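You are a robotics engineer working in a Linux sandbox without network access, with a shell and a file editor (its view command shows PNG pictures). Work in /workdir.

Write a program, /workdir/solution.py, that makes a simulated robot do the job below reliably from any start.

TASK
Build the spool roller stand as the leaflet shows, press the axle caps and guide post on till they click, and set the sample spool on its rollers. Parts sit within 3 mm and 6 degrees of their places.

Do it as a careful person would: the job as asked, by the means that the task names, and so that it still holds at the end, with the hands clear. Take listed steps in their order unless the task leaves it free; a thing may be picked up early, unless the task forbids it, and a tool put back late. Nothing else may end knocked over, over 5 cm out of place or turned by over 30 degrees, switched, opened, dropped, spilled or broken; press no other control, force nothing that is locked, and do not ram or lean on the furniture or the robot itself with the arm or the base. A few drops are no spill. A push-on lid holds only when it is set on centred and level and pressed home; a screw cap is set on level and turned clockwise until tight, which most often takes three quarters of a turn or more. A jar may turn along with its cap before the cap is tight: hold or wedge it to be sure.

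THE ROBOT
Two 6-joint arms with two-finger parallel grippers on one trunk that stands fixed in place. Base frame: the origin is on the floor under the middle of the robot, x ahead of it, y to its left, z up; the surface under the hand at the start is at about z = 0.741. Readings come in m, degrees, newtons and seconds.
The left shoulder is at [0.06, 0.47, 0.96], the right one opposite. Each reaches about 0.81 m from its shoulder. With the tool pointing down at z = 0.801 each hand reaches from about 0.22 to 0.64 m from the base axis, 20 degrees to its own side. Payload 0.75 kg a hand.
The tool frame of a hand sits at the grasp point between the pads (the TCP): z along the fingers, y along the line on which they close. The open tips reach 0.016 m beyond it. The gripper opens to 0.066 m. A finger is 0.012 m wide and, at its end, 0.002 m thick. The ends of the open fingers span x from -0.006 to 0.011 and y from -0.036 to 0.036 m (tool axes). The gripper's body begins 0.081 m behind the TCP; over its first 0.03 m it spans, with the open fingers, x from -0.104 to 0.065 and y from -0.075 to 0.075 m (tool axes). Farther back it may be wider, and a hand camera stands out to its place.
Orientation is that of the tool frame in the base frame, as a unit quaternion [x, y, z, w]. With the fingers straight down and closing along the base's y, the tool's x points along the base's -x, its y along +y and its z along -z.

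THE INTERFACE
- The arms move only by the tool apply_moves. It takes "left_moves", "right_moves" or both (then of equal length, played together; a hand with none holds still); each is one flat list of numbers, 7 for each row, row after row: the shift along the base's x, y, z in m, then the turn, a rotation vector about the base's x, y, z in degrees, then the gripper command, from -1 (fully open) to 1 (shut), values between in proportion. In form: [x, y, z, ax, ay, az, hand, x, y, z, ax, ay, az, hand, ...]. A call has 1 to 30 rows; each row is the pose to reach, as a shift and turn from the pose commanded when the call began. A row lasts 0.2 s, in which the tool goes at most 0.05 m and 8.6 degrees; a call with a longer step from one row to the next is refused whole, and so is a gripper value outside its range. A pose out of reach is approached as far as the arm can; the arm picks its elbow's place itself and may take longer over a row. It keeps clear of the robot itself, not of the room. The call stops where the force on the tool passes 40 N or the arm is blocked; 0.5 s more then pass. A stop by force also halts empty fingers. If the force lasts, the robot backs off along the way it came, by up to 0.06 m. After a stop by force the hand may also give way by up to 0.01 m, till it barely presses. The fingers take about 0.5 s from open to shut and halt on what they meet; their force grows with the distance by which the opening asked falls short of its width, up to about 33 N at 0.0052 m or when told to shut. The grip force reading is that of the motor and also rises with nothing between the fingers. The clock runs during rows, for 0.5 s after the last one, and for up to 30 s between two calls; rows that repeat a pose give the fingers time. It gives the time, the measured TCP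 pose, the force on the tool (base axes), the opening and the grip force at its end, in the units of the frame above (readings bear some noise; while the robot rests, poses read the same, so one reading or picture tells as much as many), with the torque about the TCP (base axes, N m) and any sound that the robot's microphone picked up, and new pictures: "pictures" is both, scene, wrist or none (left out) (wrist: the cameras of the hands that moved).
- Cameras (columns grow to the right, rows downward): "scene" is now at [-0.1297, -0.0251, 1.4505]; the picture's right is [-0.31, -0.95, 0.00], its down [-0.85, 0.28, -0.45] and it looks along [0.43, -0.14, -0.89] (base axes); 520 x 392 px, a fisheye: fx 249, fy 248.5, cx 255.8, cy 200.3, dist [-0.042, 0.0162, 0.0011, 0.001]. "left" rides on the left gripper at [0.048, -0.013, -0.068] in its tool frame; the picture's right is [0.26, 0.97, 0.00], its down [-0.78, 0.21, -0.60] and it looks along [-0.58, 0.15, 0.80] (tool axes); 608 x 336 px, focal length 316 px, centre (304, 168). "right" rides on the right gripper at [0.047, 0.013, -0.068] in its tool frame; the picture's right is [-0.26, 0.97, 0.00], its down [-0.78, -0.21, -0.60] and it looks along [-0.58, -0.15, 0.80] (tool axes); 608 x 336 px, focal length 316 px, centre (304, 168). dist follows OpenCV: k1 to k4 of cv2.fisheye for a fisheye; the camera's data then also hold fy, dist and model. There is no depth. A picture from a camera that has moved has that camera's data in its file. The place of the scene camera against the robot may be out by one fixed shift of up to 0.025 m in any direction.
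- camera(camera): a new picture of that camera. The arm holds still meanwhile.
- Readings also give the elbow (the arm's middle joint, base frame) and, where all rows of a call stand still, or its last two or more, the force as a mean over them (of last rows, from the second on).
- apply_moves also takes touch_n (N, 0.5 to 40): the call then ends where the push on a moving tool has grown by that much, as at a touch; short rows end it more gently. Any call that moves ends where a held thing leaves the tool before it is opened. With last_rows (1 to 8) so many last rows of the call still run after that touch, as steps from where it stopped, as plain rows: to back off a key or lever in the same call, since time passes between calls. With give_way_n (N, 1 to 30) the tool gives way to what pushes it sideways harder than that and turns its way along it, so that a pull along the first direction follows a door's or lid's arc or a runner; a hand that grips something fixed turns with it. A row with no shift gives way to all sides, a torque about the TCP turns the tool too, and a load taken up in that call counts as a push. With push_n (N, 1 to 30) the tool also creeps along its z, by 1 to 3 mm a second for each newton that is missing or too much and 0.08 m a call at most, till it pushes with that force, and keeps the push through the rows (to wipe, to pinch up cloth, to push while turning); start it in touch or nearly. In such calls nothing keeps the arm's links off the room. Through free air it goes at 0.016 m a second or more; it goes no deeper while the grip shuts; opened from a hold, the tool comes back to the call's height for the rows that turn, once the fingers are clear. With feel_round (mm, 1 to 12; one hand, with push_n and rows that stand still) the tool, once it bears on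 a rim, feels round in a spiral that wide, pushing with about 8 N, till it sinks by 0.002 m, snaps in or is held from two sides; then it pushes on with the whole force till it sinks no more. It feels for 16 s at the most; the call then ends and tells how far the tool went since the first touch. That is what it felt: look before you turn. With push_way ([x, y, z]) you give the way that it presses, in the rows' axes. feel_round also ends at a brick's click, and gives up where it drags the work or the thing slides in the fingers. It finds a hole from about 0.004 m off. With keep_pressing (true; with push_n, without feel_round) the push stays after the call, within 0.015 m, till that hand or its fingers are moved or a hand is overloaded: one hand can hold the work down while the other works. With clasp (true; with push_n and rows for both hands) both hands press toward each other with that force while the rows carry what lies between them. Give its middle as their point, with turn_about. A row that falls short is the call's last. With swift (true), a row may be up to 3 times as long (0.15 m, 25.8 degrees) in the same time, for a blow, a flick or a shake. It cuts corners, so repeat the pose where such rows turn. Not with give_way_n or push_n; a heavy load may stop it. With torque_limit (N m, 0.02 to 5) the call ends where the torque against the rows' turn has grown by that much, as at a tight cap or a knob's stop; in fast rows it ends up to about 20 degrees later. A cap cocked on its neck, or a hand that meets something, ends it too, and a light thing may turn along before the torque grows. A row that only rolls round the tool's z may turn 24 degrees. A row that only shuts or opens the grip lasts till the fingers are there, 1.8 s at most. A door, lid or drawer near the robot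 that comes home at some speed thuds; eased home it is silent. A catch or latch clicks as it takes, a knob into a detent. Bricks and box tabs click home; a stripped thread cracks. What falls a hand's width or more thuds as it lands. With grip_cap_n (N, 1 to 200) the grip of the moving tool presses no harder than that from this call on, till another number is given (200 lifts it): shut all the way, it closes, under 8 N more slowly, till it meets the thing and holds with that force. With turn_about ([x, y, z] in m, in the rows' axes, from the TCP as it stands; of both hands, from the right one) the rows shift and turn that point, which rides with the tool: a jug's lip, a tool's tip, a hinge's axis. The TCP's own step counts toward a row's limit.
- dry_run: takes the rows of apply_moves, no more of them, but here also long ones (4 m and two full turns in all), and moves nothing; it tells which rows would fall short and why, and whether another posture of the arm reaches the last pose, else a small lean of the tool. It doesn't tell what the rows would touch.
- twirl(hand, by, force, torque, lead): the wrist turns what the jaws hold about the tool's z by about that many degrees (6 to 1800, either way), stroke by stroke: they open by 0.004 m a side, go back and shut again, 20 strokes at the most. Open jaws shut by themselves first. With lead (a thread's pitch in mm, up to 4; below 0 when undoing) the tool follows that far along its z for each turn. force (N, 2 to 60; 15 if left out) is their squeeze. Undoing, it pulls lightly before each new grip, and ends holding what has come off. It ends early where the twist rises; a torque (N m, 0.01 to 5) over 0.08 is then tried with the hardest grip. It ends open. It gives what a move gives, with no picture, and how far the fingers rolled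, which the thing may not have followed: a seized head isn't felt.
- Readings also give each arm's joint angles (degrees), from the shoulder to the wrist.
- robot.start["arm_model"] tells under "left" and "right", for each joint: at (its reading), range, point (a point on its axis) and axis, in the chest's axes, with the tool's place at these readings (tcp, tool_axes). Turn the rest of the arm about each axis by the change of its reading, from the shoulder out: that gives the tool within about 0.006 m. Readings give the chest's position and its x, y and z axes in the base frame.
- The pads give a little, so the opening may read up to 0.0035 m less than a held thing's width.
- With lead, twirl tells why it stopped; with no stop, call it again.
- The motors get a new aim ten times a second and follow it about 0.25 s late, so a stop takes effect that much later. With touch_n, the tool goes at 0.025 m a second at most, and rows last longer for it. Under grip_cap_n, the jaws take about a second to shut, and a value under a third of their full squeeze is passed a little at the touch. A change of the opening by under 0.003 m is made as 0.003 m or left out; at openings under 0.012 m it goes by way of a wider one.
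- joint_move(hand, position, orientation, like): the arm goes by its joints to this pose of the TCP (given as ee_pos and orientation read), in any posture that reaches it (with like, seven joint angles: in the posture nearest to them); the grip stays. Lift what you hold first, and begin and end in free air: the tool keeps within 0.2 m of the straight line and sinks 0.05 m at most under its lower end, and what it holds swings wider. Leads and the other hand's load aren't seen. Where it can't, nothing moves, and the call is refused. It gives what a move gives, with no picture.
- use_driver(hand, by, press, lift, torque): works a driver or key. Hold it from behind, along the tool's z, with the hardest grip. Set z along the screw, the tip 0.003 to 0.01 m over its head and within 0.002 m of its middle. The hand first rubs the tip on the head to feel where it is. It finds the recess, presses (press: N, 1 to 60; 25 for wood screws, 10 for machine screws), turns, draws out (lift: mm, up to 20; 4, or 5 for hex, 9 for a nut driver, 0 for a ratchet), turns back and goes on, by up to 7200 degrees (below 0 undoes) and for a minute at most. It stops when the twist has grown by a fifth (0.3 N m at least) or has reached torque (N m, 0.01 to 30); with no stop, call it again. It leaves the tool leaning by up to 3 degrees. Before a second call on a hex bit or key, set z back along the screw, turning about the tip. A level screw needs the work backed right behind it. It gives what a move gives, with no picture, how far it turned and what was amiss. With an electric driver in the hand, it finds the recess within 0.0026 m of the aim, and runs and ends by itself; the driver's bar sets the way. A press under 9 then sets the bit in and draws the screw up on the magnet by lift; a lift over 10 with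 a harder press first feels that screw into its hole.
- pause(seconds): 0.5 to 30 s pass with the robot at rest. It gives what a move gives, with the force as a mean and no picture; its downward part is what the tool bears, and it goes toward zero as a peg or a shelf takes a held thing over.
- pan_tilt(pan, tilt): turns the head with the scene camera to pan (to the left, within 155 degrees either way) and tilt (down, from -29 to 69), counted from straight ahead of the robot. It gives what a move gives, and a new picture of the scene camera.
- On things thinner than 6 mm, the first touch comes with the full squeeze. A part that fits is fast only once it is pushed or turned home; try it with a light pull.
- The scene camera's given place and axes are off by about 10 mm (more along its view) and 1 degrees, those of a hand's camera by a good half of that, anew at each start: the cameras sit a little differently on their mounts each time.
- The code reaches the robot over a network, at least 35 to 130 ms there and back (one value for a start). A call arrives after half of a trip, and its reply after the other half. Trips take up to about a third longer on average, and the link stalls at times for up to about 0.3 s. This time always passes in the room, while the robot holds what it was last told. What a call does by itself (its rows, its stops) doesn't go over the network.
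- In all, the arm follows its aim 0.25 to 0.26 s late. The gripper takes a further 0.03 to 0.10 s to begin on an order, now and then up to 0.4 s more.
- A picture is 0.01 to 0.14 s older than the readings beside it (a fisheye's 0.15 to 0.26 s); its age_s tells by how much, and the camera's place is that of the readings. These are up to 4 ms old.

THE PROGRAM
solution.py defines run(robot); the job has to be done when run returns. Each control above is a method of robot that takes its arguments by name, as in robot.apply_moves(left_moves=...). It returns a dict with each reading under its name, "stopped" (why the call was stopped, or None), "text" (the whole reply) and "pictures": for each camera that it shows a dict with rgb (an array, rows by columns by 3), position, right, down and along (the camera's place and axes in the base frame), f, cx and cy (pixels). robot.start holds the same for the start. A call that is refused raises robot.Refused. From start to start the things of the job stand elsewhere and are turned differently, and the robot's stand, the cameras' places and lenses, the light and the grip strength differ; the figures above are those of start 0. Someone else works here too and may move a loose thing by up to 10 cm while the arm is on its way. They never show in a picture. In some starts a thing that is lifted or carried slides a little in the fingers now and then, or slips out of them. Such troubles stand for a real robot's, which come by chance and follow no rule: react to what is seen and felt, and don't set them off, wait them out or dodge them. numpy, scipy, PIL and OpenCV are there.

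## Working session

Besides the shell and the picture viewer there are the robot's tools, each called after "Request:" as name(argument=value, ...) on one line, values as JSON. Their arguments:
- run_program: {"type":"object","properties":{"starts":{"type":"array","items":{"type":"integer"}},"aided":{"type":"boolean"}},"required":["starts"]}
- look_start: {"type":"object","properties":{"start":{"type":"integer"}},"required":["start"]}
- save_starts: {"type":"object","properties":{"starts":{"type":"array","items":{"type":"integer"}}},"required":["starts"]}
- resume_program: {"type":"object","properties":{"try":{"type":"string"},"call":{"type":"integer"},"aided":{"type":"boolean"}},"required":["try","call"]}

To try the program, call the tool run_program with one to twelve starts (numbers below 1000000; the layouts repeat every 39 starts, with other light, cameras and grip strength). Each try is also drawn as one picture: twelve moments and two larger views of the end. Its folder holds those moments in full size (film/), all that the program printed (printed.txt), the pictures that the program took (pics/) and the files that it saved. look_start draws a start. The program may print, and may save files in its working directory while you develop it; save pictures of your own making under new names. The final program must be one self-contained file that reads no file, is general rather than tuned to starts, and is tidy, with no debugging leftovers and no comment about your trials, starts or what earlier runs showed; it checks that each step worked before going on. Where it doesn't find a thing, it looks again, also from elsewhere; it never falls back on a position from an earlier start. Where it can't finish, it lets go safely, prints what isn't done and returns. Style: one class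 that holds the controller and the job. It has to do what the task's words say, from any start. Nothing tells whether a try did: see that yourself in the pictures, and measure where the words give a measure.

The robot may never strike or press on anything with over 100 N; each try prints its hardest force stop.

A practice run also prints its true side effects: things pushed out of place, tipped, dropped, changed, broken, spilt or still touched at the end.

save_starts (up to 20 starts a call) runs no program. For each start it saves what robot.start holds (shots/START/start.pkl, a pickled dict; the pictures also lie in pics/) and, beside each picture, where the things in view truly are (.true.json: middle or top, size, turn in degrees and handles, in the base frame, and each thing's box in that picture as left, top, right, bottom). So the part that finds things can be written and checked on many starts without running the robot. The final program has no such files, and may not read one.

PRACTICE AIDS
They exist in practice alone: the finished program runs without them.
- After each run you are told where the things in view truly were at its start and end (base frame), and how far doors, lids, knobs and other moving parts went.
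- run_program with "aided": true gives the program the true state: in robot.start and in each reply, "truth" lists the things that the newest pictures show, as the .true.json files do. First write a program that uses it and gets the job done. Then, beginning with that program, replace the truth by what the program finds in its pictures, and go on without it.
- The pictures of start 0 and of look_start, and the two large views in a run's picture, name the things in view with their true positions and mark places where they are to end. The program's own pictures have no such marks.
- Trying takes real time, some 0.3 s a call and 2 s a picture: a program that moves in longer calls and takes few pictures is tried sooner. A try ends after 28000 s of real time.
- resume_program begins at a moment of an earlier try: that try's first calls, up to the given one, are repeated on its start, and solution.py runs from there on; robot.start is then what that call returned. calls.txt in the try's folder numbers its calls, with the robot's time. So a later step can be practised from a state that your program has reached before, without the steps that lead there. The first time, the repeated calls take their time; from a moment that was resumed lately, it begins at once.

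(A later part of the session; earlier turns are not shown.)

View /workdir/v/a.png

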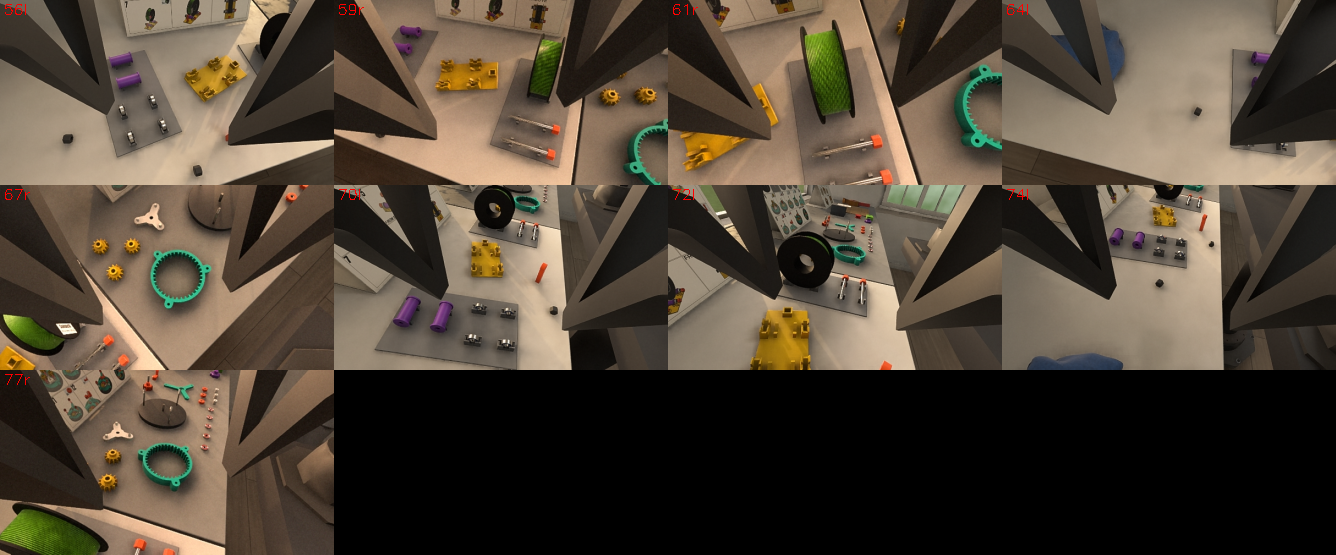

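```bash
cd /workdir && cat > tools/replay.py <<'E'
exec(open('/workdir/tools/dev.py').read())
def load(tag):
    d=sorted(glob.glob(f'/workdir/runs/{tag}*'))[-1]; return pickle.load(open(d+'/log.pkl','rb'))
class End(BaseException): pass
class Replay:
    class Refused(Exception): pass
    def __init__(s,L,stop=10**9): s.start=L['start']; s.c=L['calls']; s.i=0; s.stop=min(stop,len(s.c))
    def __getattr__(s,n):
        def f(**k):
            if s.i>=s.stop: raise End()
            m,_,r=s.c[s.i]
            if m!=n: print('diverged',s.i,m,n); raise End()
            s.i+=1; return r
        return f
KN={k.name:k for k in (BASE,BEARING,ROLLER,AXLE,CAP,POST,SPOOL,BEARING_RACK,AXLE_RACK)}
def restore(L,i):
    """builder, thing and views of logged fit i"""
    F=L['fits'][i]; b=Builder(Replay(L)); b.table=F['table']
    b.things=[Record(number=n,kind=KN[t[0]],pose=t[1],on=t[2],lost=t[3]) for n,t in enumerate(F['things'])]
    for t in b.things: t.on=None if t.on is None else b.things[t.on]
    b.base=b.things[0]; V=[]
    for call,side,cam,tool,w in F['views']:
        for h,(P,ww) in F['hands'].items(): b.arms[h].pose,b.arms[h].width=P,ww
        a=b.arms[side]; a.pose,a.width,a.mount=tool,w,inv(tool)@cam; b.robot.i=call; V.append(b.look(a))
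    return b,b.things[F['n']],V,F
def show(b,t,v,T,sc=1.5,size=None):
    im=cv2.resize((np.clip(v.rgb[...,::-1]*.85,0,1)**.75*255).astype(np.uint8),None,fx=sc,fy=sc,interpolation=cv2.INTER_CUBIC); g=placed(b.group(t),T); P=[]
    for k,(shape,W) in enumerate(g):
        e=visible_edges(v,shape,W,g[:k]+g[k+1:]+b.bodies(t)+v.hand)
        if not len(e.points): continue
        uv=project(v,apply(W,e.points))[0]; f,w=find_edges(v,e,W,2); ok=(w>0)&(norm(f-uv,axis=1)<1); P+=list(uv)
        for q,o,a in zip(uv,e.outer,ok): cv2.circle(im,tuple(np.round(((q+.5)*sc-.5)*8).astype(int)),6,((0,255,0) if a else (0,0,255)) if o else (255,255,0),-1,cv2.LINE_AA,3)
    if size: im=cv2.getRectSubPix(im,size,tuple(np.round(((np.max(P,0)+np.min(P,0))/2 if P else v.centre)*sc)+.5))
    return np.ascontiguousarray(im[::-1,::-1])
E
cat > tools/fits.py <<'E'
# usage: fits.py RUN cols scale WxH|- fit...
exec(open('/workdir/tools/replay.py').read()); L=load(sys.argv[1]); ims=[]
for i in sys.argv[5:]:
    if ':' in i: L=load(i.split(':')[0]); i=i.split(':')[1]
    b,t,V,F=restore(L,int(i))
    for v in V: ims.append(show(b,t,v,F['pose'],float(sys.argv[3]),None if sys.argv[4]=='-' else tuple(map(int,sys.argv[4].split('x'))))); cv2.putText(ims[-1],i,(3,14),0,.5,(0,0,255),1)
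mont(ims,int(sys.argv[2]))
E
cat > /tmp/t.py <<'E'
exec(open('/workdir/tools/replay.py').read()); L=load('019'); so=solve_offsets
def solve_offsets(arms,s):
    r=so(arms,s); print(r[0]/DEG,twist(r[2])/U,r[3]/MM,[np.sqrt(np.diag(inv(x)))/DEG for x in r[1]])
    for x in s: print(x.arm.side[0],(x.reading/DEG).round(),gap(r[2],forward(x.arm.side,x.reading+r[0][HANDS.index(x.arm.side)])@x.base)/U,np.sqrt(np.diag(inv(x.information)))/U)
    print([twist(a.mount)/U for a in arms]); raise End()
try: Builder(Replay(L)).survey()
except End: pass
print([(p['f'],p['cx'],p['cy']) for p in L['start']['pictures'].values()], L['start']['arm_model']['left'])
E
python3 /tmp/t.py
```

```text
[[-0.63  0.18  0.39  3.56  2.38 -0.58]
 [ 0.98  0.04 -0.11 -1.45  1.08  1.14]] [483.82 -20.49 741.45   0.     0.    17.17] 0.9108122092913196 [array([0.05, 0.13, 0.11, 0.06, 0.06, 0.07]), array([0.05, 0.14, 0.11, 0.04, 0.04, 0.07])]
l [-48.  29.  75. -26.  43. -87.] [-0.03  0.51 -0.31 -0.2   0.23  0.03] [0.13 0.08 0.31 0.24 0.3  0.09]
l [-51.  35.  62.  14.  55. 120.] [ 0.38  0.42  0.16 -0.    0.22 -0.18] [0.09 0.13 0.35 0.27 0.33 0.08]
l [-55.   9. 110.  30.  35.  37.] [ 0.32 -0.85 -0.37 -0.56 -0.01 -0.13] [0.25 0.35 0.39 0.16 0.24 0.09]
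l [-60.  45.  43.  12.  86.  -0.] [ 0.04 -0.21 -0.69 -0.11 -0.06 -0.16] [0.19 0.1  0.32 0.18 0.25 0.1 ]
l [ -33.   49.   45.  -43.   66. -115.] [-0.41 -0.14  0.19 -0.49  0.49 -0.16] [0.09 0.1  0.26 0.26 0.29 0.08]
l [-58.  25.  90.  38.  23. 155.] [-0.   -0.16  0.35 -0.25  0.11 -0.06] [0.12 0.07 0.3  0.24 0.3  0.08]
r [37. 29. 65. 25. 68. 87.] [-0.18 -0.1   0.02  0.44  0.67  0.16] [0.11 0.11 0.38 0.32 0.39 0.09]
r [  50.   29.   69.  -24.   64. -122.] [ 0.15 -0.24 -0.24 -0.14  0.44  0.12] [0.1  0.14 0.41 0.39 0.37 0.09]
r [ 29.  15. 104.  55.  30. 110.] [-0.12 -0.2   0.71  0.3   0.23 -0.01] [0.09 0.22 0.43 0.26 0.3  0.08]
r [ 51.  10. 112. -45.  36. -59.] [-0.02  0.3  -0.28  0.15  0.02  0.21] [0.18 0.33 0.44 0.23 0.22 0.1 ]
r [ 62.  44.  47. -22. 100.   5.] [ 0.03 -0.31 -0.1   0.35  0.1   0.28] [0.23 0.11 0.34 0.22 0.23 0.13]
r [ 65.  26.  86. -38.  46. 165.] [ 0.16  0.35 -0.19  0.34 -0.33  0.1 ] [0.26 0.11 0.44 0.21 0.25 0.1 ]
[array([ 45.73, -11.69, -69.39, -31.03, -23.71,  72.42]), array([ 47.17,  12.33, -62.52, -25.84, -33.93, 101.22])]
[(249.0, 255.8, 200.3), (315.5, 304.0, 168.0), (315.5, 304.0, 168.0)] {'at': [40.85, 8.88, 0.0, 80.29, 0.05, 92.2, 40.67], 'range': [[-175.0, 175.0], [-104.0, 70.0], [0.0, 0.0], [2.0, 178.0], [-175.0, 175.0], [-105.0, 126.0], [-175.0, 175.0]], 'point': [[0.06, 0.47, -0.0481], [0.06, 0.47, 0.0], [0.06, 0.47, 0.0], [0.1395, 0.4012, 0.2872], [0.2908, 0.2704, 0.2901], [0.3664, 0.205, 0.2916], [0.3645, 0.2066, 0.1869]], 'axis': [[0.0, 0.0, -1.0], [0.6541, 0.7564, 0.0], [0.0, 0.0, 0.0], [0.6541, 0.7564, 0.0], [-0.7563, 0.654, -0.0146], [0.6541, 0.7564, -0.0008], [0.0186, -0.015, 0.9997]], 'slides': [False, False, False, False, False, False, False], 'tcp': [0.3628, 0.208, 0.0919], 'tool_axes': [[-0.9998, 0.0024, 0.0178], [0.0026, 0.9999, 0.0149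], [-0.0178, 0.015, -0.9997]]}
```

```bash
cd /workdir && cat > /tmp/t.py <<'E'
exec(open('/workdir/tools/replay.py').read()); L=load('019'); so=solve_offsets
from scipy.optimize import least_squares
def solve_offsets(arms,S):
    B=pose([.49,-.024,.741],Z*17*DEG)
    for h in HANDS:
        s=[x for x in S if x.arm.side==h]
        f=lambda o:np.array([gap(B,forward(h,x.reading+o*DEG)@x.base)/U for x in s])
        r=least_squares(lambda o:f(o).ravel(),np.zeros(6)); print(h,r.x); print(f(r.x))
    raise End()
try: Builder(Replay(L)).survey()
except End: pass
V=pickle.load(open('/tmp/views.pkl','rb'))
for v,tr in V[::12]:
    t=[t for t in tr if t['name']=='roller stand base'][0]; T=pose([*t['centre'][:2],t['foot_top_z'][0]],Z*t['yaw']*DEG)
    f=fit([(v,[(BASE.shape,np.eye(4))],[])],T,certainty(ANYHOW),(16,12,8,5,3,2)); print(gap(T,f.pose)/U,round(f.support,2))
E
python3 /tmp/t.py; grep -n "" tools/mkviews.py | head -30
```

```text
left [-0.3   1.03 -0.83  3.35  2.34 -0.36]
[[ 0.6   0.67  0.42 -0.61 -0.01  0.41]
 [-0.34  1.06 -0.08 -0.35  0.1   0.14]
 [ 0.21 -1.63  1.65 -0.89 -0.11  0.27]
 [-2.15  0.24 -2.04 -0.52 -0.07  0.11]
 [ 0.01  2.08 -0.37 -0.9   0.13  0.21]
 [-0.45 -0.18  0.88 -0.57 -0.02  0.35]]
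right [ 0.39  0.36 -0.51 -1.56  1.14  1.01]
[[ 0.03 -0.53 -0.22  0.38  0.52 -0.12]
 [ 0.   -0.59 -0.33 -0.24  0.34 -0.19]
 [ 0.   -0.41  0.72  0.23  0.07 -0.25]
 [-0.06  0.6   0.1   0.04 -0.11 -0.09]
 [-0.64 -0.38 -0.33  0.3   0.03 -0.05]
 [ 0.02  0.76  0.22  0.26 -0.48 -0.21]]
[-0.15 -0.17  0.17  0.01  0.05  0.03] 0.97
[-0.06  0.25  0.18 -0.02  0.1  -0.03] 0.99
[-0.01 -0.07  0.03  0.08  0.    0.  ] 1.0
[ 0.04 -0.01 -0.12  0.04 -0.04  0.  ] 0.99
[-0.02 -0.08 -0.1   0.31 -0.08  0.05] 1.0
[-0.01 -0.   -0.02 -0.03  0.02 -0.01] 1.0
[ 0.07 -0.06 -0.2   0.03 -0.09  0.04] 0.92
[ 0.35 -0.13 -0.45  0.04 -0.14  0.05] 0.84
[ 0.   -0.01 -0.04  0.02 -0.   -0.01] 1.0
[-0.02  0.18  0.16 -0.15  0.06 -0.05] 1.0
[ 0.04  0.05 -0.14 -0.01 -0.03 -0.  ] 0.98
[0. 0. 0. 0. 0. 0.] 0.0
[ 0.13  0.88  2.75 -0.    0.4  -0.71] 0.97
1:exec(open('/workdir/tools/dev.py').read()+open('/workdir/tools/models_dev.py').read())
2:from scipy.optimize import least_squares
3:sys.path.insert(0,'/workdir/tools'); from lay import things
4:obs=pickle.load(open('/tmp/cal.pkl','rb')); V=[]
5:for o in obs:
6:    o.view.camera=o.guess@inv(o.T)@o.view.camera; V.append((o.view,things(int(o.f.split('start')[1].split('/')[0]))))
7:S=obs[0].shape; h='right'; R=[{**l[3],**l[2]} for l in pickle.load(open('/workdir/runs/008_start176/log.pkl','rb'))]; M=mount(h,R[:8]); B=pose([0.472,-0.408,0.7303],Z*-84*DEG); O=[]
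8:for r in R:
9:    v=hview(h,r,M); O.append((read_joints(h,r),fit([(v,S)],search(v,S,'yellow',[B],50).pose,certainty(20,20,20,4,4,4)).pose))
10:x=least_squares(lambda x:np.r_[np.ravel([gap(B,forward(h,q+x*DEG)@inv(forward(h,q))@T)/U/[.4,.4,.4,.2,.2,.2] for q,T in O]),x/2],np.zeros(6),loss='soft_l1').x; print(x)
11:for l in pickle.load(open('/workdir/runs/009_start176/log.pkl','rb')):
12:    r={**l[3],**l[2]}; v=hview(h,r,M); v.camera=forward(h,read_joints(h,r)+x*DEG)@M; V.append((v,things(176)))
13:pickle.dump(V,open('/tmp/views.pkl','wb'))
```

```bash
cd /workdir && python3 tools/fits.py 019 2 2 600x660 40 41
```

```text
(no output)
```

View /workdir/v/a.png

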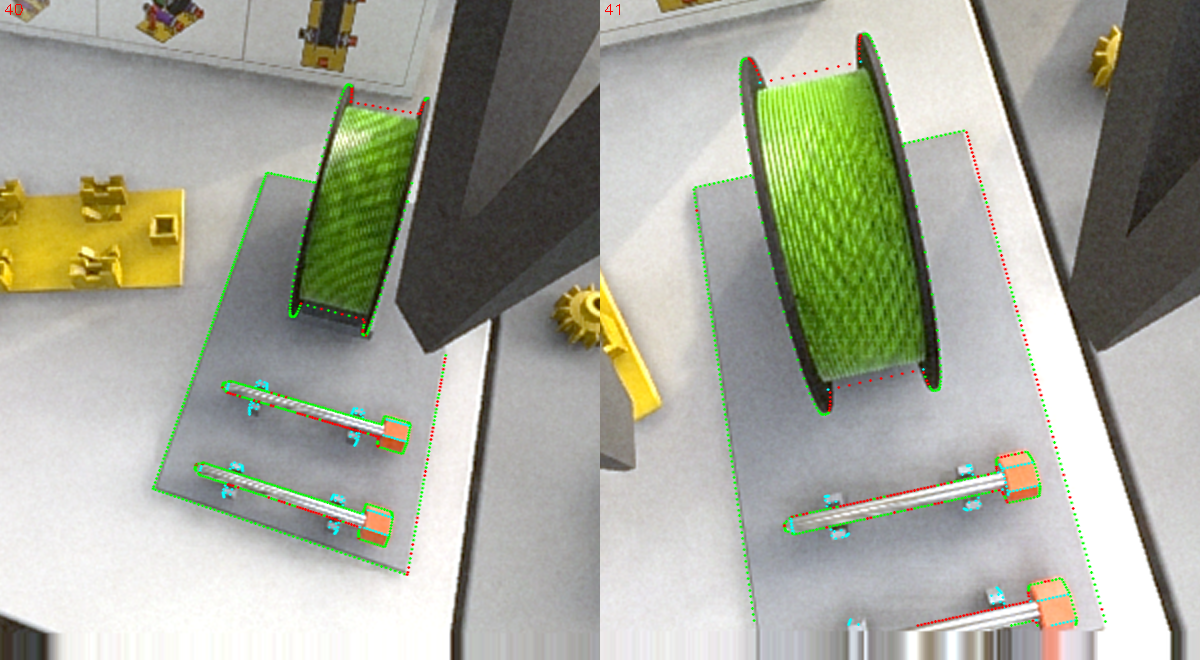

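```bash
cd /workdir && python3 - <<'E'
s=open('src/40_parts.py').read()
s=s.replace("cylinder(70, s * 21, s * 22.5, corners=48)","cylinder(70, s * 20.2, s * 22.5, corners=48)").replace("cylinder(61, -21, 21, corners=48)","cylinder(57, -20.2, 20.2, corners=48)")
open('src/40_parts.py','w').write(s)
s=open('src/72_look.py').read()
s=s.replace("found.support > 0.6 and found.shown > 20","found.support > 0.5 and found.shown > 20").replace("found.support > 0.75 and norm","found.support > 0.6 and norm")
s=s.replace("""        self.outline =""","""        for cap in self.things[-2:]:
            if cap.pose[:3, 0] @ behind[:3, 0] < 0:
                cap.pose = cap.pose @ at(turn=Z * 180)
        self.outline =""")
open('src/72_look.py','w').write(s)
E
cat > src/74_handle.py <<'E'
    # ------------------------------------------------------------ handling

    def recheck(self, thing, views, spreads=(3, 3, 1, 0.5, 0.5, 3), axes=None):
        """Corrects a thing's pose from fresh views; tells whether they show it about there."""
        for reaches in (8, 5, 3, 2), (24, 16, 12, 8, 5, 3, 2):
            found = self.match(thing, views, thing.pose, spreads, axes, reaches)
            if found.support > 0.5 and found.shown > 15:
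                self.shift(thing, found.pose)
                return True
        return False

    def pick_station(self, thing, *gone):
        return make_station(thing.kind, thing.pose @ thing.kind.alike, LIFT, self.table,
                            self.bodies(thing, *gone) + self.fence)

    def table_station(self, thing, T):
        return make_station(thing.kind, T @ thing.kind.alike, LIFT, self.table, self.bodies(thing) + self.fence)

    def seat_station(self, step, stage, base, out, extra=()):
        """A step's seat on a base at this pose, once so many steps are done."""
        built = [(BASE.shape, base)] + [(done.kind.shape, base @ done.seat) for done in STEPS[:stage] if done is not step]
        return make_station(step.kind, base @ step.seat @ step.kind.freedom, base[:3, :3] @ step.way * out, self.table,
                            [*extra, *self.bodies(self.base, *self.parts[:stage + 1]), *self.fence], built)

    def step_station(self, number, base):
        """The seat of a step; for a cap, also the grip with which the other hand backs the axle."""
        step = STEPS[number]
        backing, extra = None, []
        if step.kind is CAP:
            head = self.seat_station(STEPS[number - 2], number, base, 0)
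            head.costs += [[2 * (1 + grip.tool[0, 2]) + (grip.tool[0, 0] > 0)] for grip in AXLE.grips]
            backing = choose_grip(head)
            extra = hand_bodies(backing.poses[0] @ backing.grip.tool, 40) if backing else []
        station = self.seat_station(step, number, base, step.depth + RUN_UP, extra)
        if step.kind is CAP:
            station.costs[HANDS.index(backing.side) if backing else slice(2)] = np.inf
        station.backing = backing
        return station

    def close_on(self, arm, thing, grip):
        """Goes in from just behind a grip and shuts the fingers."""
        tool = thing.pose @ grip.tool
        self.glide(arm, tool @ pose(-Z * 18 * MM), within=1.2 * MM)
        self.glide(arm, tool @ pose(-Z * 2 * MM), stride=9 * MM)
        self.glide(arm, tool, within=0.7 * MM)
        self.set_fingers(arm, 0)
        if not -4 * MM < arm.width - grip.width < 2 * MM:
            self.release(arm, grip)
            raise RuntimeError(f'the fingers missed the {thing.kind.name}')

    def pick(self, thing, target):
        """Lifts a thing with a grip that also serves the target station; returns the plan."""
        for _ in range(4):
            plan = choose_grip(self.pick_station(thing), target)
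            if not plan:
                break
            arm = self.arms[plan.side]
            self.shift(thing, plan.poses[0])
            self.park(self.other(arm))
            self.set_fingers(arm, plan.grip.opening)
            self.travel(arm, thing.pose @ plan.grip.tool @ BACK_OFF)
            views = [self.look(arm)]
            for member in filter(None, (thing.on, thing)):
                if not self.recheck(member, views):
                    self.refind(member)
                    break
            else:
                if norm(gap(plan.poses[0], thing.pose)[:3]) < 8 * MM:
                    self.close_on(arm, thing, plan.grip)
                    arm.load, thing.on = thing, None
                    self.glide(arm, pose(Z * 4 * MM) @ arm.pose, free=False)
                    self.glide(arm, pose(LIFT - Z * 4 * MM) @ arm.pose, free=False)
                    return plan
        raise RuntimeError(f'the {thing.kind.name} cannot be gripped')

    def inspect(self, arm, grip, views):
        """Measures how the load really lies in the fingers."""
        thing = arm.load
        if arm.width < grip.width - 4 * MM:
            raise RuntimeError(f'the {thing.kind.name} slipped out of the fingers')
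        if not self.recheck(thing, views, (1.5, 0.7, 1.5, 3, 5, 1.5), arm.pose @ pose(FINGERTIPS)):
            raise RuntimeError(f'the {thing.kind.name} lies askew in the fingers')

    def holding_at(self, arm, T):
        """The tool pose that brings the load to a pose."""
        return T @ inv(arm.load.pose) @ arm.pose

    def release(self, arm, grip):
        arm.load = None
        self.set_fingers(arm, grip.opening)
        self.glide(arm, arm.pose @ BACK_OFF, stride=16 * MM)

    def move_to_spot(self, thing, T):
        """Sets a thing down elsewhere on the table."""
        plan = self.pick(thing, self.table_station(thing, T))
        arm, goal = self.arms[plan.side], plan.poses[1]
        self.travel(arm, self.holding_at(arm, pose(LIFT) @ goal))
        self.inspect(arm, plan.grip, [self.look(arm)])
        self.glide(arm, self.holding_at(arm, pose(Z * 4 * MM) @ goal), within=1.5 * MM)
        self.glide(arm, self.holding_at(arm, pose(-Z * MM) @ goal), free=False)
        self.release(arm, plan.grip)
        self.shift(thing, goal)
        if not self.recheck(thing, [self.view_of(goal[:3, 3], 0.13 + thing.kind.shape.radius)], ON_TABLE):
            self.refind(thing)

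    def line_up(self, arm, grip, step, seat):
        """Hovers the load before its seat and measures base and load, long loads with the other hand's camera too."""
        for _ in range(3):
            self.travel(arm, self.holding_at(arm, self.base.pose @ pose(step.way * (step.depth + RUN_UP)) @ seat))
            views = [self.look(arm)]
            seen = self.recheck(self.base, views)
            if step.kind in (AXLE, POST, SPOOL):
                goal = self.base.pose @ seat
                room = hand_bodies(self.holding_at(arm, goal), OPEN) + hand_bodies(self.holding_at(arm, goal) @ BACK_OFF, OPEN)
                second = self.view_of((goal[:3, 3] + arm.load.pose[:3, 3]) / 2, 0.24, obstacles=room)
                found = self.match(self.base, [second], self.base.pose, (3, 3, 1, 0.5, 0.5, 3))
                if found.support > 0.6:
                    if not seen:
                        self.shift(self.base, found.pose)
                    second.camera = self.base.pose @ inv(found.pose) @ second.camera
                    views, seen = views + [second], True
            if seen:
                return self.inspect(arm, grip, views)
            self.refind(self.base)
        raise RuntimeError('the base does not show where it should be')

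    def press(self, arm, way, backer):
        """Pushes the load along a direction, harder and harder, against the backing hand; tells whether it clicked."""
        pushes = {arm.side: way, **({backer.side: -way} if backer else {})}
        goals = {side: self.arms[side].q for side in pushes}
        self.heard = ''
        for force in range(3, 31, 3):
            for side, push in pushes.items():
                self.arms[side].push = push * force
            self.drive(goals, free=False)
            if 'click' in self.heard:
                break
        for share in 0.5, 0:
            for side, push in pushes.items():
                self.arms[side].push = push * force * share
            self.drive({side: self.arms[side].q for side in pushes}, free=False)
        return 'click' in self.heard

    def insert(self, arm, grip, step, seat, backer):
        """Brings the load into its seat; where it snags, draws it out, measures anew and tries again."""
        def held(out):
            return self.holding_at(arm, self.base.pose @ pose(step.way * out) @ seat)

        for _ in range(3):
            self.line_up(arm, grip, step, seat)
            focus, way = (self.base.pose @ seat)[:3, 3], self.base.pose[:3, :3] @ step.way
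            self.glide(arm, held(step.depth + RUN_UP - 2 * MM), within=MM, focus=focus)
            self.glide(arm, held(step.depth + 2 * MM), stride=3 * MM, within=0.5 * MM, focus=focus)
            for out in np.linspace(step.depth, 0, 3 + int(step.depth / (8 * MM)))[1:]:
                self.glide(arm, held(out), focus=focus, free=False)
                short = (arm.load.pose[:3, 3] - focus) @ way
                if short > out + 6 * MM:
                    break
            if step.kind in (CAP, POST):
                if short < step.depth - 3 * MM and self.press(arm, -way, backer):
                    return
            elif short < 2.5 * MM:
                return
            self.glide(arm, held(step.depth + RUN_UP), free=False)
        raise RuntimeError(f'the {step.kind.name} does not go in')

    def mount(self, number):
        """Does one step of the leaflet and checks it."""
        step, thing, backer = STEPS[number], self.parts[number], None
        station = self.step_station(number, self.base.pose)
        base = self.base.pose
        plan = self.pick(thing, station)
        arm, seat = self.arms[plan.side], inv(base) @ plan.poses[1]
        if station.backing:
            backer, grip, axle = self.other(arm), station.backing.grip, self.parts[number - 2]
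            axle.pose = self.base.pose @ inv(base) @ station.backing.poses[0]
            self.set_fingers(backer, grip.opening)
            self.travel(backer, axle.pose @ grip.tool @ BACK_OFF)
            self.recheck(self.base, [self.look(backer)])
            self.close_on(backer, axle, grip)
        self.insert(arm, plan.grip, step, seat, backer)
        if backer:
            self.release(backer, grip)
        self.release(arm, plan.grip)
        thing.pose = self.base.pose @ seat
        views = [self.look(arm)]
        self.recheck(self.base, views)
        thing.pose, thing.on = self.base.pose @ seat, self.base
        self.recheck(thing, views, (1, 1, 1, 3, 3, 3))

E
cat > src/76_job.py <<'E'
    # ------------------------------------------------------------ the job

    def best_spot(self, numbers):
        """Where on the table the base lets the hands do these steps most easily, or None."""
        picks = {n: self.pick_station(self.parts[n], self.base, *self.parts[:n]) for n in numbers}
        least = {n: choose_grip(picks[n]) for n in numbers}
        numbers = sorted(filter(least.get, numbers), key=lambda n: STEPS[n].kind not in (AXLE, CAP))
        spots = [self.base.pose, *free_spots(BASE, self.outline, self.bodies(self.base), self.table, 0.02, turns(Z, 24))]
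        limit, best, bounds = 6, None, np.zeros(len(spots))
        for (k, T), n in product(enumerate(spots), numbers):
            if bounds[k] < limit:
                seat = self.seat_station(STEPS[n], n, T, STEPS[n].depth + RUN_UP)
                bounds[k] = max(bounds[k], grip_costs(picks[n], seat).min() - least[n].cost)
        for k in np.argsort(bounds):
            worst = bounds[k]
            for n in numbers:
                if worst < limit:
                    plan = choose_grip(self.step_station(n, spots[k]), picks[n], limit=limit + least[n].cost)
                    worst = max(worst, plan.cost - least[n].cost) if plan else np.inf
            if worst < limit:
                limit, best = worst - 0.1, spots[k]
        return best

    def bring_within_reach(self, thing, target):
        """If no one grip serves both a thing's place and the target, sets it down where a second grip can."""
        source = self.pick_station(thing)
        direct = choose_grip(source, target)
        limit, best = direct.cost - 3 if direct else np.inf, None
        if limit < 0:
            return
        spots = free_spots(thing.kind, self.outline, self.bodies(thing), self.table, 0.03, turns(Z, 12))
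        stops = [self.table_station(thing, T) for T in spots]
        for stop in sorted(stops, key=lambda stop: grip_costs(source, stop).min() + grip_costs(stop, target).min()):
            first = choose_grip(source, stop, limit=limit - grip_costs(stop, target).min())
            second = first and choose_grip(stop, target, limit=limit - first.cost)
            if second:
                limit, best = first.cost + second.cost - 0.2, stop
        if best:
            self.move_to_spot(thing, best.poses[0])

    def stage_base(self):
        spot = self.best_spot(range(self.done, len(STEPS)))
        self.bring_within_reach(self.base, self.table_station(self.base, spot))
        self.move_to_spot(self.base, spot)

    def build(self):
        self.survey()
        self.stage_base()
        self.calibrate_arms(0.2, 0.08, 4)
        for self.done in range(len(STEPS)):
            self.mount(self.done)
        for arm in self.arms.values():
            self.park(arm)


def run(robot):
    Builder(robot).build()
E
sed -i "s/^WRAP = .*/WRAP = 'find refind calibrate_arms pick close_on release mount move_to_spot press line_up verify recover stage_base'.split()/; s/if n == 'set_fingers': EV\[-1\] += f' -> {a\[0\].width\*1000:.1f}'/if n == 'close_on': ev('width', round(a[0].width*1000,1), 'grasp err', (twist(inv(a[1].pose @ a[2].tool) @ a[0].pose) \/ U6).round(1))/" tools/hook.py
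cat > build.sh <<'E'
#!/bin/sh
cd /workdir; if [ "$1" = final ]; then cat src/[0-9]*.py > solution.py; else cat src/[0-9]*.py $1 tools/hook.py > solution.py; fi; python3 -c "import solution"; rm -rf __pycache__
E
chmod +x build.sh; ./build.sh
```

```text
(no output)
```

Request:
run_program(starts=[12], aided=true)

```text
start 12: the program ran to its end; ended at 181 s after 65 calls; force stops 0; side effects: none; picture: runs/020_start12/film.png
truly, at the start (base frame, m): roller stand base middle [0.444, -0.046, 0.757], turned -107.0 degrees; blue bearing middle [0.413, 0.212, 0.764], turned -160.0 degrees; blue bearing middle [0.438, 0.145, 0.764], turned -160.0 degrees; blue bearing middle [0.474, 0.235, 0.764], turned -160.0 degrees; blue bearing middle [0.499, 0.167, 0.764], turned -160.0 degrees; flanged roller middle [0.552, 0.225, 0.766], turned -160.0 degrees; flanged roller middle [0.618, 0.249, 0.766], turned -160.0 degrees; steel axle middle [0.392, -0.245, 0.762], turned -6.0 degrees; steel axle middle [0.445, -0.249, 0.762], turned -6.0 degrees; small sample spool middle [0.553, -0.254, 0.818], turned -4.0 degrees; filament guide post middle [0.284, -0.068, 0.778], turned -107.0 degrees; bearing rack middle [0.524, 0.215, 0.755], turned -70.0 degrees; axle rack middle [0.5, -0.25, 0.754], turned -94.0 degrees; planet gear middle [0.507, -0.426, 0.757], turned -86.0 degrees
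truly, at the end (base frame, m): roller stand base middle [0.444, -0.046, 0.757], turned -107.0 degrees; blue bearing middle [0.413, 0.212, 0.764], turned -160.0 degrees; blue bearing middle [0.438, 0.145, 0.764], turned -160.0 degrees; blue bearing middle [0.474, 0.235, 0.764], turned -160.0 degrees; blue bearing middle [0.499, 0.167, 0.764], turned -160.0 degrees; flanged roller middle [0.552, 0.225, 0.766], turned -160.0 degrees; flanged roller middle [0.618, 0.249, 0.766], turned -160.0 degrees; steel axle middle [0.392, -0.245, 0.762], turned -6.0 degrees; steel axle middle [0.445, -0.249, 0.762], turned -6.0 degrees; small sample spool middle [0.553, -0.254, 0.818], turned -4.0 degrees; filament guide post middle [0.284, -0.068, 0.778], turned -107.0 degrees; bearing rack middle [0.524, 0.215, 0.755], turned -70.0 degrees; ring gear middle [0.4, -0.526, 0.756], turned -93.0 degrees; planet gear middle [0.507, -0.426, 0.757], turned -86.0 degrees; planet gear middle [0.528, -0.503, 0.757], turned -93.0 degrees; red bearing middle [0.296, -0.63, 0.748], turned -93.0 degrees
htings
    if not any(touches(shape, [(inv(T) @ guess.pose)[:3, 3]], MM) for shape, T in self.fence)]
           ~~~^^^^^^^^^^^^^^^^^^^^^^^^^^^^^^^^^^^^^^^^^^^^^^^^^^^^^^^^^^^^^^^^^^^^^^^^^^^^^^^
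  File "solution.py", line 941, in <genexpr>
    if not any(touches(shape, [(inv(T) @ guess.pose)[:3, 3]], MM) for shape, T in self.fence)]
               ~~~~~~~^^^^^^^^^^^^^^^^^^^^^^^^^^^^^^^^^^^^^^^^^^^
  File "solution.py", line 225, in touches
    near = points[((points > shape.low - margin) & (points < shape.high + margin)).all(1)]
           ~~~~~~^^^^^^^^^^^^^^^^^^^^^^^^^^^^^^^^^^^^^^^^^^^^^^^^^^^^^^^^^^^^^^^^^^^^^^^^^
TypeError: only integer scalar arrays can be converted to a scalar index

65 calls 23 pics 180.7 s; real 108
```

```bash
cd /workdir && sed -i 's/touches(shape, \[(inv(T) @ guess.pose)\[:3, 3\]\], MM)/touches(shape, apply(inv(T), [guess.pose[:3, 3]]), MM)/' src/72_look.py
cat > tools/fake.py <<'E'
# kinematic stand-in for logic tests: fake.py start...
import os; os.environ['OPENBLAS_NUM_THREADS']=os.environ['OMP_NUM_THREADS']='1'
import glob,sys
_main=__name__; __name__='x'; exec(open('/workdir/tools/feas.py').read()); cv2.setNumThreads(1)
exec(compile(open('/workdir/tools/hook.py').read(),'/workdir/tools/hook.py','exec'))
RGB=np.array([dict(nothing=(200,200,200),yellow=(200,160,20),orange=(220,80,20),purple=(100,40,150),green=(90,160,20),blue=(30,80,170),black=(30,30,30),grey=(120,120,125),steel=(160,160,165),unseen=(30,30,30))[c] for c in PALETTE],np.uint8)
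class Fake:
    class Refused(Exception): pass
    def __init__(s,n):
        s.th,s.z=layout(n); st=pickle.load(open(f'/workdir/shots/{n}/start.pkl','rb')); s.t=0; s.held={}; s.w={h:.066 for h in HANDS}; s.text=''
        s.q={h:read_joints(h,st) for h in HANDS}; s.cmd={h:forward(h,s.q[h]) for h in HANDS}; s.start=st
        s.M={h:inv(forward(h,s.q[h]))@campose(st['pictures'][h]) for h in HANDS}; s.base=[t for t in s.th if t.kind is BASE][0]
    def reply(s):
        r=dict(time=s.t,stopped=None,text=s.text); s.text=''
        for h in HANDS:
            T=forward(h,s.q[h]); r.update({h+'_joint angles':np.insert(s.q[h]*JOINT_SIGNS[h]/DEG,2,0).tolist(),h+'_ee_pos':T[:3,3],h+'_orientation':Rotation.from_matrix(T[:3,:3]).as_quat(),h+'_grip_width':s.w[h],h+'_contact_force':[0,0,0]})
        return r
    def joint_move(s,hand,position,orientation,like): s.cmd[hand]=pose(position,Rotation.from_quat(orientation).as_rotvec()); return s.reply()
    def pause(s,seconds): return s.reply()
    def apply_moves(s,**k):
        f=sys._getframe()
        while not isinstance(f.f_locals.get('self'),Builder): f=f.f_back
        b=f.f_locals['self']
        for h in HANDS:
            if h+'_moves' not in k: continue
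            R=np.reshape(k[h+'_moves'],(-1,7)); P=[s.cmd[h]]+[moved(s.cmd[h],r[:6]*[1,1,1,DEG,DEG,DEG]) for r in R]; G=np.array([gap(a,c) for a,c in zip(P,P[1:])])
            if len(R)>30 or norm(G[:,:3],axis=1).max()>.05 or norm(G[:,3:],axis=1).max()>8.6*DEG: raise s.Refused('long')
            s.cmd[h]=P[-1]; s.t+=len(R)*.2+.5; a=inverse(h,P[-1]); q=s.q[h]
            if norm(b.arms[h].push)>10: s.text='a click'
            if norm(b.arms[h].push)==0:
                for _ in range(4):
                    e=a+sag(h,q)-jacobian(h,q,forward(h,q)[:3,3])[2]*(s.held[h][0].kind.weight if h in s.held else 0)/STIFFNESS; q=np.clip(s.q[h],e-FRICTION,e+FRICTION)
            s.q[h]=q; T=forward(h,q); w=.033*(1-R[-1,6])
            if h in s.held:
                t,L=s.held[h]; D=T@L@inv(t.pose)
                for x in s.th:
                    if x is t or x.on is t: x.pose=D@x.pose
                if w>s.w[h]:
                    del s.held[h]; s.w[h]=w; p=(inv(s.base.pose)@t.pose)[:3,3]; t.on=s.base if t is not s.base and abs(p[0])<.06 and abs(p[1])<.08 and p[2]>.018 else None
            elif w<.001:
                tip=apply(T,FINGERTIPS-Z*.001); t=min(s.th,key=lambda t:distance(t.kind.shape,apply(inv(t.pose),tip[None]))[0]+(1 if t.kind.holds else 0))
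                s.w[h]=min(t.kind.grips,key=lambda g:min(norm(gap(t.pose@S@g.tool,T)*[30,30,30,1,1,1]) for S in t.kind.alike)).width-.001; s.held[h]=t,inv(T)@t.pose; t.on=None
            else: s.w[h]=w
        return s.reply()
    def camera(s,camera):
        h=camera; C=forward(h,s.q[h])@s.M[h]; v=Record(camera=C,focal=632,centre=np.array([607.5,335.5]),hidden=np.zeros((672,1216)))
        o=HANDS[h=='left']; B=[(t.kind.shape,t.pose) for t in sorted(s.th,key=lambda t:-norm(t.pose[:3,3]-C[:3,3])-(t.kind in (BASE,BEARING_RACK,AXLE_RACK)))]
        im=render(v,B+hand_bodies(forward(o,s.q[o]),round(s.w[o]*1000))+[(finger_shape(round(s.w[h]*1000,1)),forward(h,s.q[h]))])
        N={id(k):n for n,k in TN.items()}
        return dict(text='',truth=[dict(name=N[id(t.kind)],centre=t.pose[:3,3].copy(),foot_top_z=[t.pose[2,3]],yaw=round(np.arctan2(t.pose[1,0],t.pose[0,0])/DEG),tilt=0) for t in s.th],
                    pictures={h:dict(rgb=cv2.resize(RGB[im],(608,336),interpolation=cv2.INTER_AREA),f=316,cx=304,cy=168)})
if _main=='__main__':
    n=int(sys.argv[1]); d=f'/workdir/runs/fake{n}_'; os.makedirs(d,exist_ok=True); os.chdir(d); F=Fake(n); run(F)
    _print(n,'worst seat miss mm',[round(min(norm((inv(F.base.pose)@t.pose)[:3,3]-st.seat[:3,3]) for t in F.th if t.kind is st.kind)*1000) for st in STEPS])
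E
time python3 tools/fake.py 12; grep -v sfit runs/fake12_/ev.txt | tail -8
```

```text
r views in (nearby, self.overviews()) for view in views), rests=None)
    ~~~~~~~~~^^^^^^^^^^^^^^^^^^^^^^^^^^^^^^^^^^^^^^^^^^^^^^^^^^^^^^^^^^^^^^^^^^^^^^^^^^^^^^^^^^^^^
  File "/workdir/tools/hook.py", line 46, in f
    ev('>', n, *[x.kind.name if hasattr(x, 'kind') else x.side if hasattr(x, 'side') else x for x in a if isinstance(x, (Record, int, float))]); r = f0(s, *a, **k)
                                                                                                                                                     ~~^^^^^^^^^^^^
  File "/tmp/all.py", line 965, in find
    raise RuntimeError(f'the {thing.kind.name} is nowhere to be seen')
RuntimeError: the base is nowhere to be seen

297 calls 71 pics 580.6000000000013 s; real 40
12 worst seat miss mm [1, 1, 0, 1, 28, 85, 265, 274, 69, 38, 89, 336]
  File "/workdir/tools/hook.py", line 46, in f
    ev('>', n, *[x.kind.name if hasattr(x, 'kind') else x.side if hasattr(x, 'side') else x for x in a if isinstance(x, (Record, int, float))]); r = f0(s, *a, **k)
                                                                                                                                                     ~~^^^^^^^^^^^^
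  File "/tmp/all.py", line 965, in find
    raise RuntimeError(f'the {thing.kind.name} is nowhere to be seen')
RuntimeError: the base is nowhere to be seen

 297  580.6 PRINT 297 calls 71 pics 580.6000000000013 s; real 40
real	0m40.982s
user	0m40.866s
sys	0m0.076s
```

```bash
cd /workdir && python3 - <<'E'
s=open('tools/hook.py').read()
s=s.replace("except Exception: print(traceback.format_exc()[-700:])","except Exception as e: print('EXC', repr(e), [f'{x.name}:{x.lineno}' for x in traceback.extract_tb(e.__traceback__) if x.name != 'f'][2:])")
open('tools/hook.py','w').write(s)
E
./build.sh; grep -v sfit runs/fake12_/ev.txt | grep -A12 "mount 4" | cut -c1-150
```

```text
 227  441.6 > mount 4
 227  441.6 > pick roller roller
 230  447.0 fit 120 recheck bearing rack 1.00/252 d [-0.2  0.2  0.1 -0.1  0.2 -0.1] err[-0.1 -0.   0.5] yaw -70/-70 tilt 0
 230  447.0 fit 121 recheck roller 1.00/105 d [-0.   0.   0.1  0.2  0.1  0. ] err[ 0.  -0.1  0.5] yaw -70/-70 tilt 0
 230  447.0 > close_on left roller namespace(tool=array([[-1.  ,  0.  ,  0.  ,  0.  ],
       [ 0.  ,  1.  ,  0.  ,  0.  ],
       [ 0.  ,  0.  , -1.  ,  0.01],
       [ 0.  ,  0.  ,  0.  ,  1.  ]]), width=0.024, opening=33, cost=0)
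 236  454.6 width 23.0 grasp err [ 0.1 -0.1 -0.  -0.2 -0.3  0. ]
 239  458.5 > line_up left namespace(tool=array([[-1.  ,  0.  ,  0.  ,  0.  ],
       [ 0.  ,  1.  ,  0.  ,  0.  ],
       [ 0.  ,  0.  , -1.  ,  0.01],
       [ 0.  ,  0.  ,  0.  ,  1.  ]]), width=0.024, opening=33, cost=0) roller
```

Request:
run_program(starts=[12], aided=true)

```text
start 12: the program ran to its end; ended at 259 s after 95 calls; force stops 0; side effects: none; picture: runs/021_start12/film.png
truly, at the start (base frame, m): roller stand base middle [0.444, -0.046, 0.757], turned -107.0 degrees; blue bearing middle [0.413, 0.212, 0.764], turned -160.0 degrees; blue bearing middle [0.438, 0.145, 0.764], turned -160.0 degrees; blue bearing middle [0.474, 0.235, 0.764], turned -160.0 degrees; blue bearing middle [0.499, 0.167, 0.764], turned -160.0 degrees; flanged roller middle [0.552, 0.225, 0.766], turned -160.0 degrees; flanged roller middle [0.618, 0.249, 0.766], turned -160.0 degrees; steel axle middle [0.392, -0.245, 0.762], turned -6.0 degrees; steel axle middle [0.445, -0.249, 0.762], turned -6.0 degrees; small sample spool middle [0.553, -0.254, 0.818], turned -4.0 degrees; filament guide post middle [0.284, -0.068, 0.778], turned -107.0 degrees; bearing rack middle [0.524, 0.215, 0.755], turned -70.0 degrees; axle rack middle [0.5, -0.25, 0.754], turned -94.0 degrees; planet gear middle [0.507, -0.426, 0.757], turned -86.0 degrees
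truly, at the end (base frame, m): roller stand base middle [0.444, -0.046, 0.757], turned -107.0 degrees; blue bearing middle [0.413, 0.212, 0.764], turned -160.0 degrees; blue bearing middle [0.438, 0.145, 0.764], turned -160.0 degrees; blue bearing middle [0.474, 0.235, 0.764], turned -160.0 degrees; blue bearing middle [0.499, 0.167, 0.764], turned -160.0 degrees; flanged roller middle [0.552, 0.225, 0.766], turned -160.0 degrees; flanged roller middle [0.618, 0.249, 0.766], turned -160.0 degrees; steel axle middle [0.392, -0.245, 0.762], turned -6.0 degrees; steel axle middle [0.445, -0.249, 0.762], turned -6.0 degrees; small sample spool middle [0.553, -0.254, 0.818], turned -4.0 degrees; black axle cap middle [0.339, 0.188, 0.753], turned 78.0 degrees; black axle cap middle [0.333, 0.035, 0.753], turned 94.0 degrees; filament guide post middle [0.284, -0.068, 0.778], turned -107.0 degrees; ring gear middle [0.4, -0.526, 0.756], turned -93.0 degrees; gearbox base middle [0.454, -0.754, 0.782], turned -93.0 degrees; planet carrier middle [0.557, -0.602, 0.754], turned -63.0 degrees
EXC RuntimeError('the guide post is nowhere to be seen') ['build:1290', 'survey:1046', 'find:965']
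95 calls 34 pics 259.1 s; real 161
```

```bash
cd /workdir && sed -i "s/for x in a if isinstance(x, (Record, int, float))\]/for x in a if isinstance(x, (Record, int, float)) and not hasattr(x, 'tool')]/" tools/hook.py; grep -A14 " cal " runs/021_start12/ev.txt | cut -c1-150; grep -A12 "find guide" runs/021_start12/ev.txt | cut -c1-150; python3 tools/pics.py 021 4 .55 50-76
```

```text
  54  150.7 cal 0.7454515156004561 [ 0.15 -0.17  0.02 -0.01 -0.05  2.75] [-0.39 -0.16  0.17  1.32 -0.78  1.53] err[1.4 1.3 1.5] yaw -107/-107.0 tilt 0
  54  150.7 > find axle rack
  60  168.0 sfit 39 sightings axle rack 0.36/425 d [-16.1  15.2   0.1   0.   -0.1   6.1] err[88.7 -5.3  1.5] yaw 86/-94.0 tilt 0
  60  168.0 sfit 40 sightings axle rack 0.82/676 d [-1.3  2.  -0.5  0.  -0.   5.9] err[1.9 0.9 1. ] yaw -94/-94.0 tilt 0
  62  172.4 sfit 41 sightings axle rack 0.40/631 d [ 2.8 12.8 -0.7 -0.  -0.   5.9] err[108.2  -7.1   0.7] yaw 86/-94.0 tilt 0
  62  172.4 sfit 42 sightings axle rack 0.79/585 d [ 0.9  0.8 -0.8  0.   0.1  6. ] err[1.4 0.6 0.6] yaw -94/-94.0 tilt 0
  62  172.4 > find bearing rack
  62  172.4 sfit 43 sightings bearing rack 0.62/339 d [-1.4 -2.8 -0.1  0.1 -0.   0.4] 
  62  172.4 sfit 44 sightings bearing rack 0.72/675 d [ 1.1 -1.5  0.   0.2 -0.2  0.5] 
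  65  180.9 sfit 45 sightings bearing rack 0.56/623 d [-1.6  0.4  0.1  0.2  0.   0.4] err[123.   46.5   1.5] yaw 110/-70.0 tilt 0
  65  180.9 sfit 46 sightings bearing rack 0.92/641 d [ 0.3  0.4  0.   0.2 -0.   0.3] err[0.9 1.3 1.5] yaw -70/-70.0 tilt 0
  65  180.9 > find guide post
  65  180.9 sfit 47 sightings guide post 0.96/175 d [ 0.3  0.5 -0.   0.1  0.1 -3.8] err[1.6 0.8 0.9] yaw 76/-107.0 tilt 0
  65  180.9 sfit 48 sightings guide post 0.96/175 d [ 0.3  0.5 -0.   0.1  0.1 -3.8] err[1.6 0.8 0.9] yaw -104/-107.0 tilt 0
  65  180.9 sfit 49 sightings guide post 0.67/156 d [ 0.5 -0.4 -0.   0.  -0.  -3.7] err[1.5 1.  0.9] yaw 166/-107.0 tilt 0
  65  180.9 > find guide post
  65  180.9 sfit 47 sightings guide post 0.96/175 d [ 0.3  0.5 -0.   0.1  0.1 -3.8] err[1.6 0.8 0.9] yaw 76/-107.0 tilt 0
  65  180.9 sfit 48 sightings guide post 0.96/175 d [ 0.3  0.5 -0.   0.1  0.1 -3.8] err[1.6 0.8 0.9] yaw -104/-107.0 tilt 0
  65  180.9 sfit 49 sightings guide post 0.67/156 d [ 0.5 -0.4 -0.   0.  -0.  -3.7] err[1.5 1.  0.9] yaw 166/-107.0 tilt 0
  68  190.3 sfit 50 sightings guide post 0.38/131 d [ 1.3 -0.5 -0.  -0.1 -0.1 -8.2] err[3.2 0.2 0.9] yaw 62/-107.0 tilt 0
  68  190.3 sfit 51 sightings guide post 0.38/131 d [ 1.3 -0.5 -0.  -0.1 -0.1 -8.2] err[3.2 0.2 0.9] yaw -118/-107.0 tilt 0
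  68  190.3 sfit 52 sightings guide post 0.28/170 d [ 3.2 -1.8 -0.   0.  -0.  -3.2] err[ 6.7 -0.6  0.9] yaw 117/-107.0 tilt 0
  77  209.9 sfit 53 sightings guide post 0.96/180 d [ 0.3 -2.4 -0.  -0.  -0.  -7.3] err[3.  1.5 0.9] yaw 73/-107.0 tilt 0
  77  209.9 sfit 54 sightings guide post 0.96/180 d [ 0.3 -2.4 -0.  -0.  -0.  -7.3] err[3.  1.5 0.9] yaw -107/-107.0 tilt 0
  77  209.9 sfit 55 sightings guide post 0.67/176 d [ 0.2 -5.  -0.  -0.  -0.  -1.8] err[3.  1.6 0.9] yaw 168/-107.0 tilt 0
  79  213.3 sfit 56 sightings guide post 0.97/122 d [-1.7 -7.   0.   0.   0.  -1.2] err[2.1 1.1 1. ] yaw 59/-107.0 tilt 0
  79  213.3 sfit 57 sightings guide post 0.97/122 d [-1.7 -7.   0.   0.   0.  -1.2] err[2.1 1.1 1. ] yaw -121/-107.0 tilt 0
  79  213.3 sfit 58 sightings guide post 0.80/131 d [-1.7 -7.   0.   0.   0.  -1.8] err[2.1 1.1 1. ] yaw 148/-107.0 tilt 0
```

View /workdir/v/a.png

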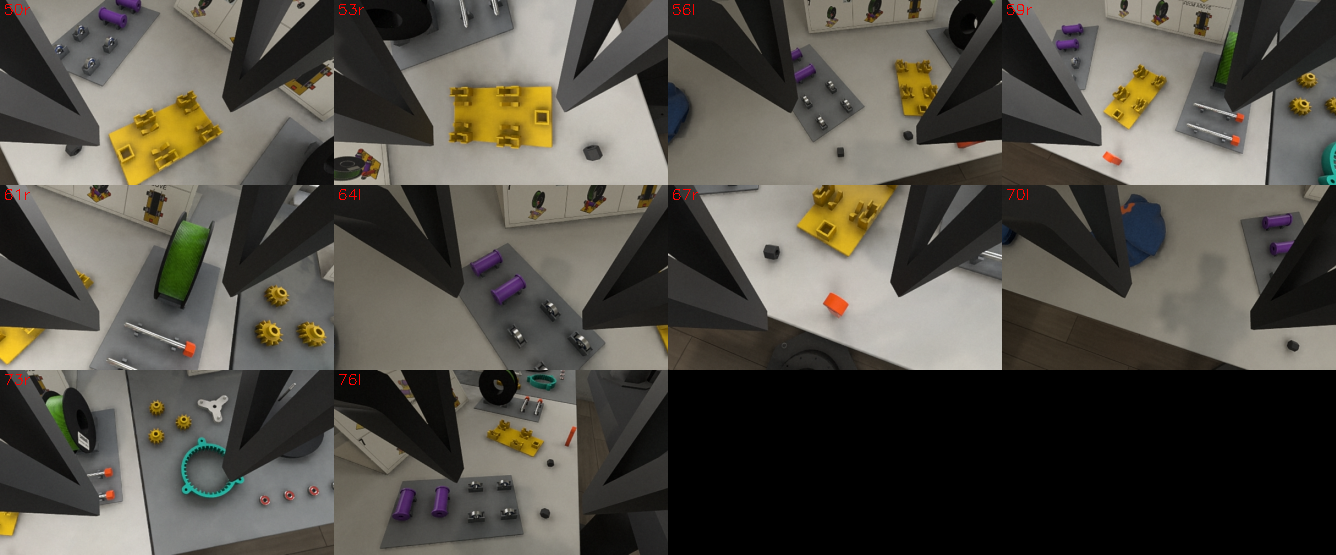

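```bash
cd /workdir && python3 tools/fits.py 021 4 4 300x300 47 50 56 45; cp v/a.png v/b.png; cat > /tmp/t.py <<'E'
exec(open('/workdir/tools/replay.py').read())
for tag,ids in (('021',(42,45,46,44)),('019',(40,41))):
  L=load(tag)
  for i in ids:
    b,t,V,F=restore(L,i); g=V[0].rgb.mean(2); print(i,np.median(abs(np.diff(g,axis=1))[~V[0].hidden[:,1:]]).round(4),end='; ')
import glob
print(sorted(round(float(np.median(abs(np.diff(pview(pickle.load(open(f,'rb'))['pictures'][h]).rgb.mean(2)[:120],axis=1)))),4) for f in glob.glob('/workdir/shots/*/start.pkl') for h in HANDS)[::8])
E
python3 /tmp/t.py
```

```text
42 0.0086; 45 0.0079; 46 0.0079; 44 0.0073; 40 0.0125; 41 0.0146; [0.0037, 0.0046, 0.0052, 0.0056, 0.0059, 0.0067, 0.0072, 0.0075, 0.008, 0.0086, 0.0096, 0.0111, 0.0136]
```

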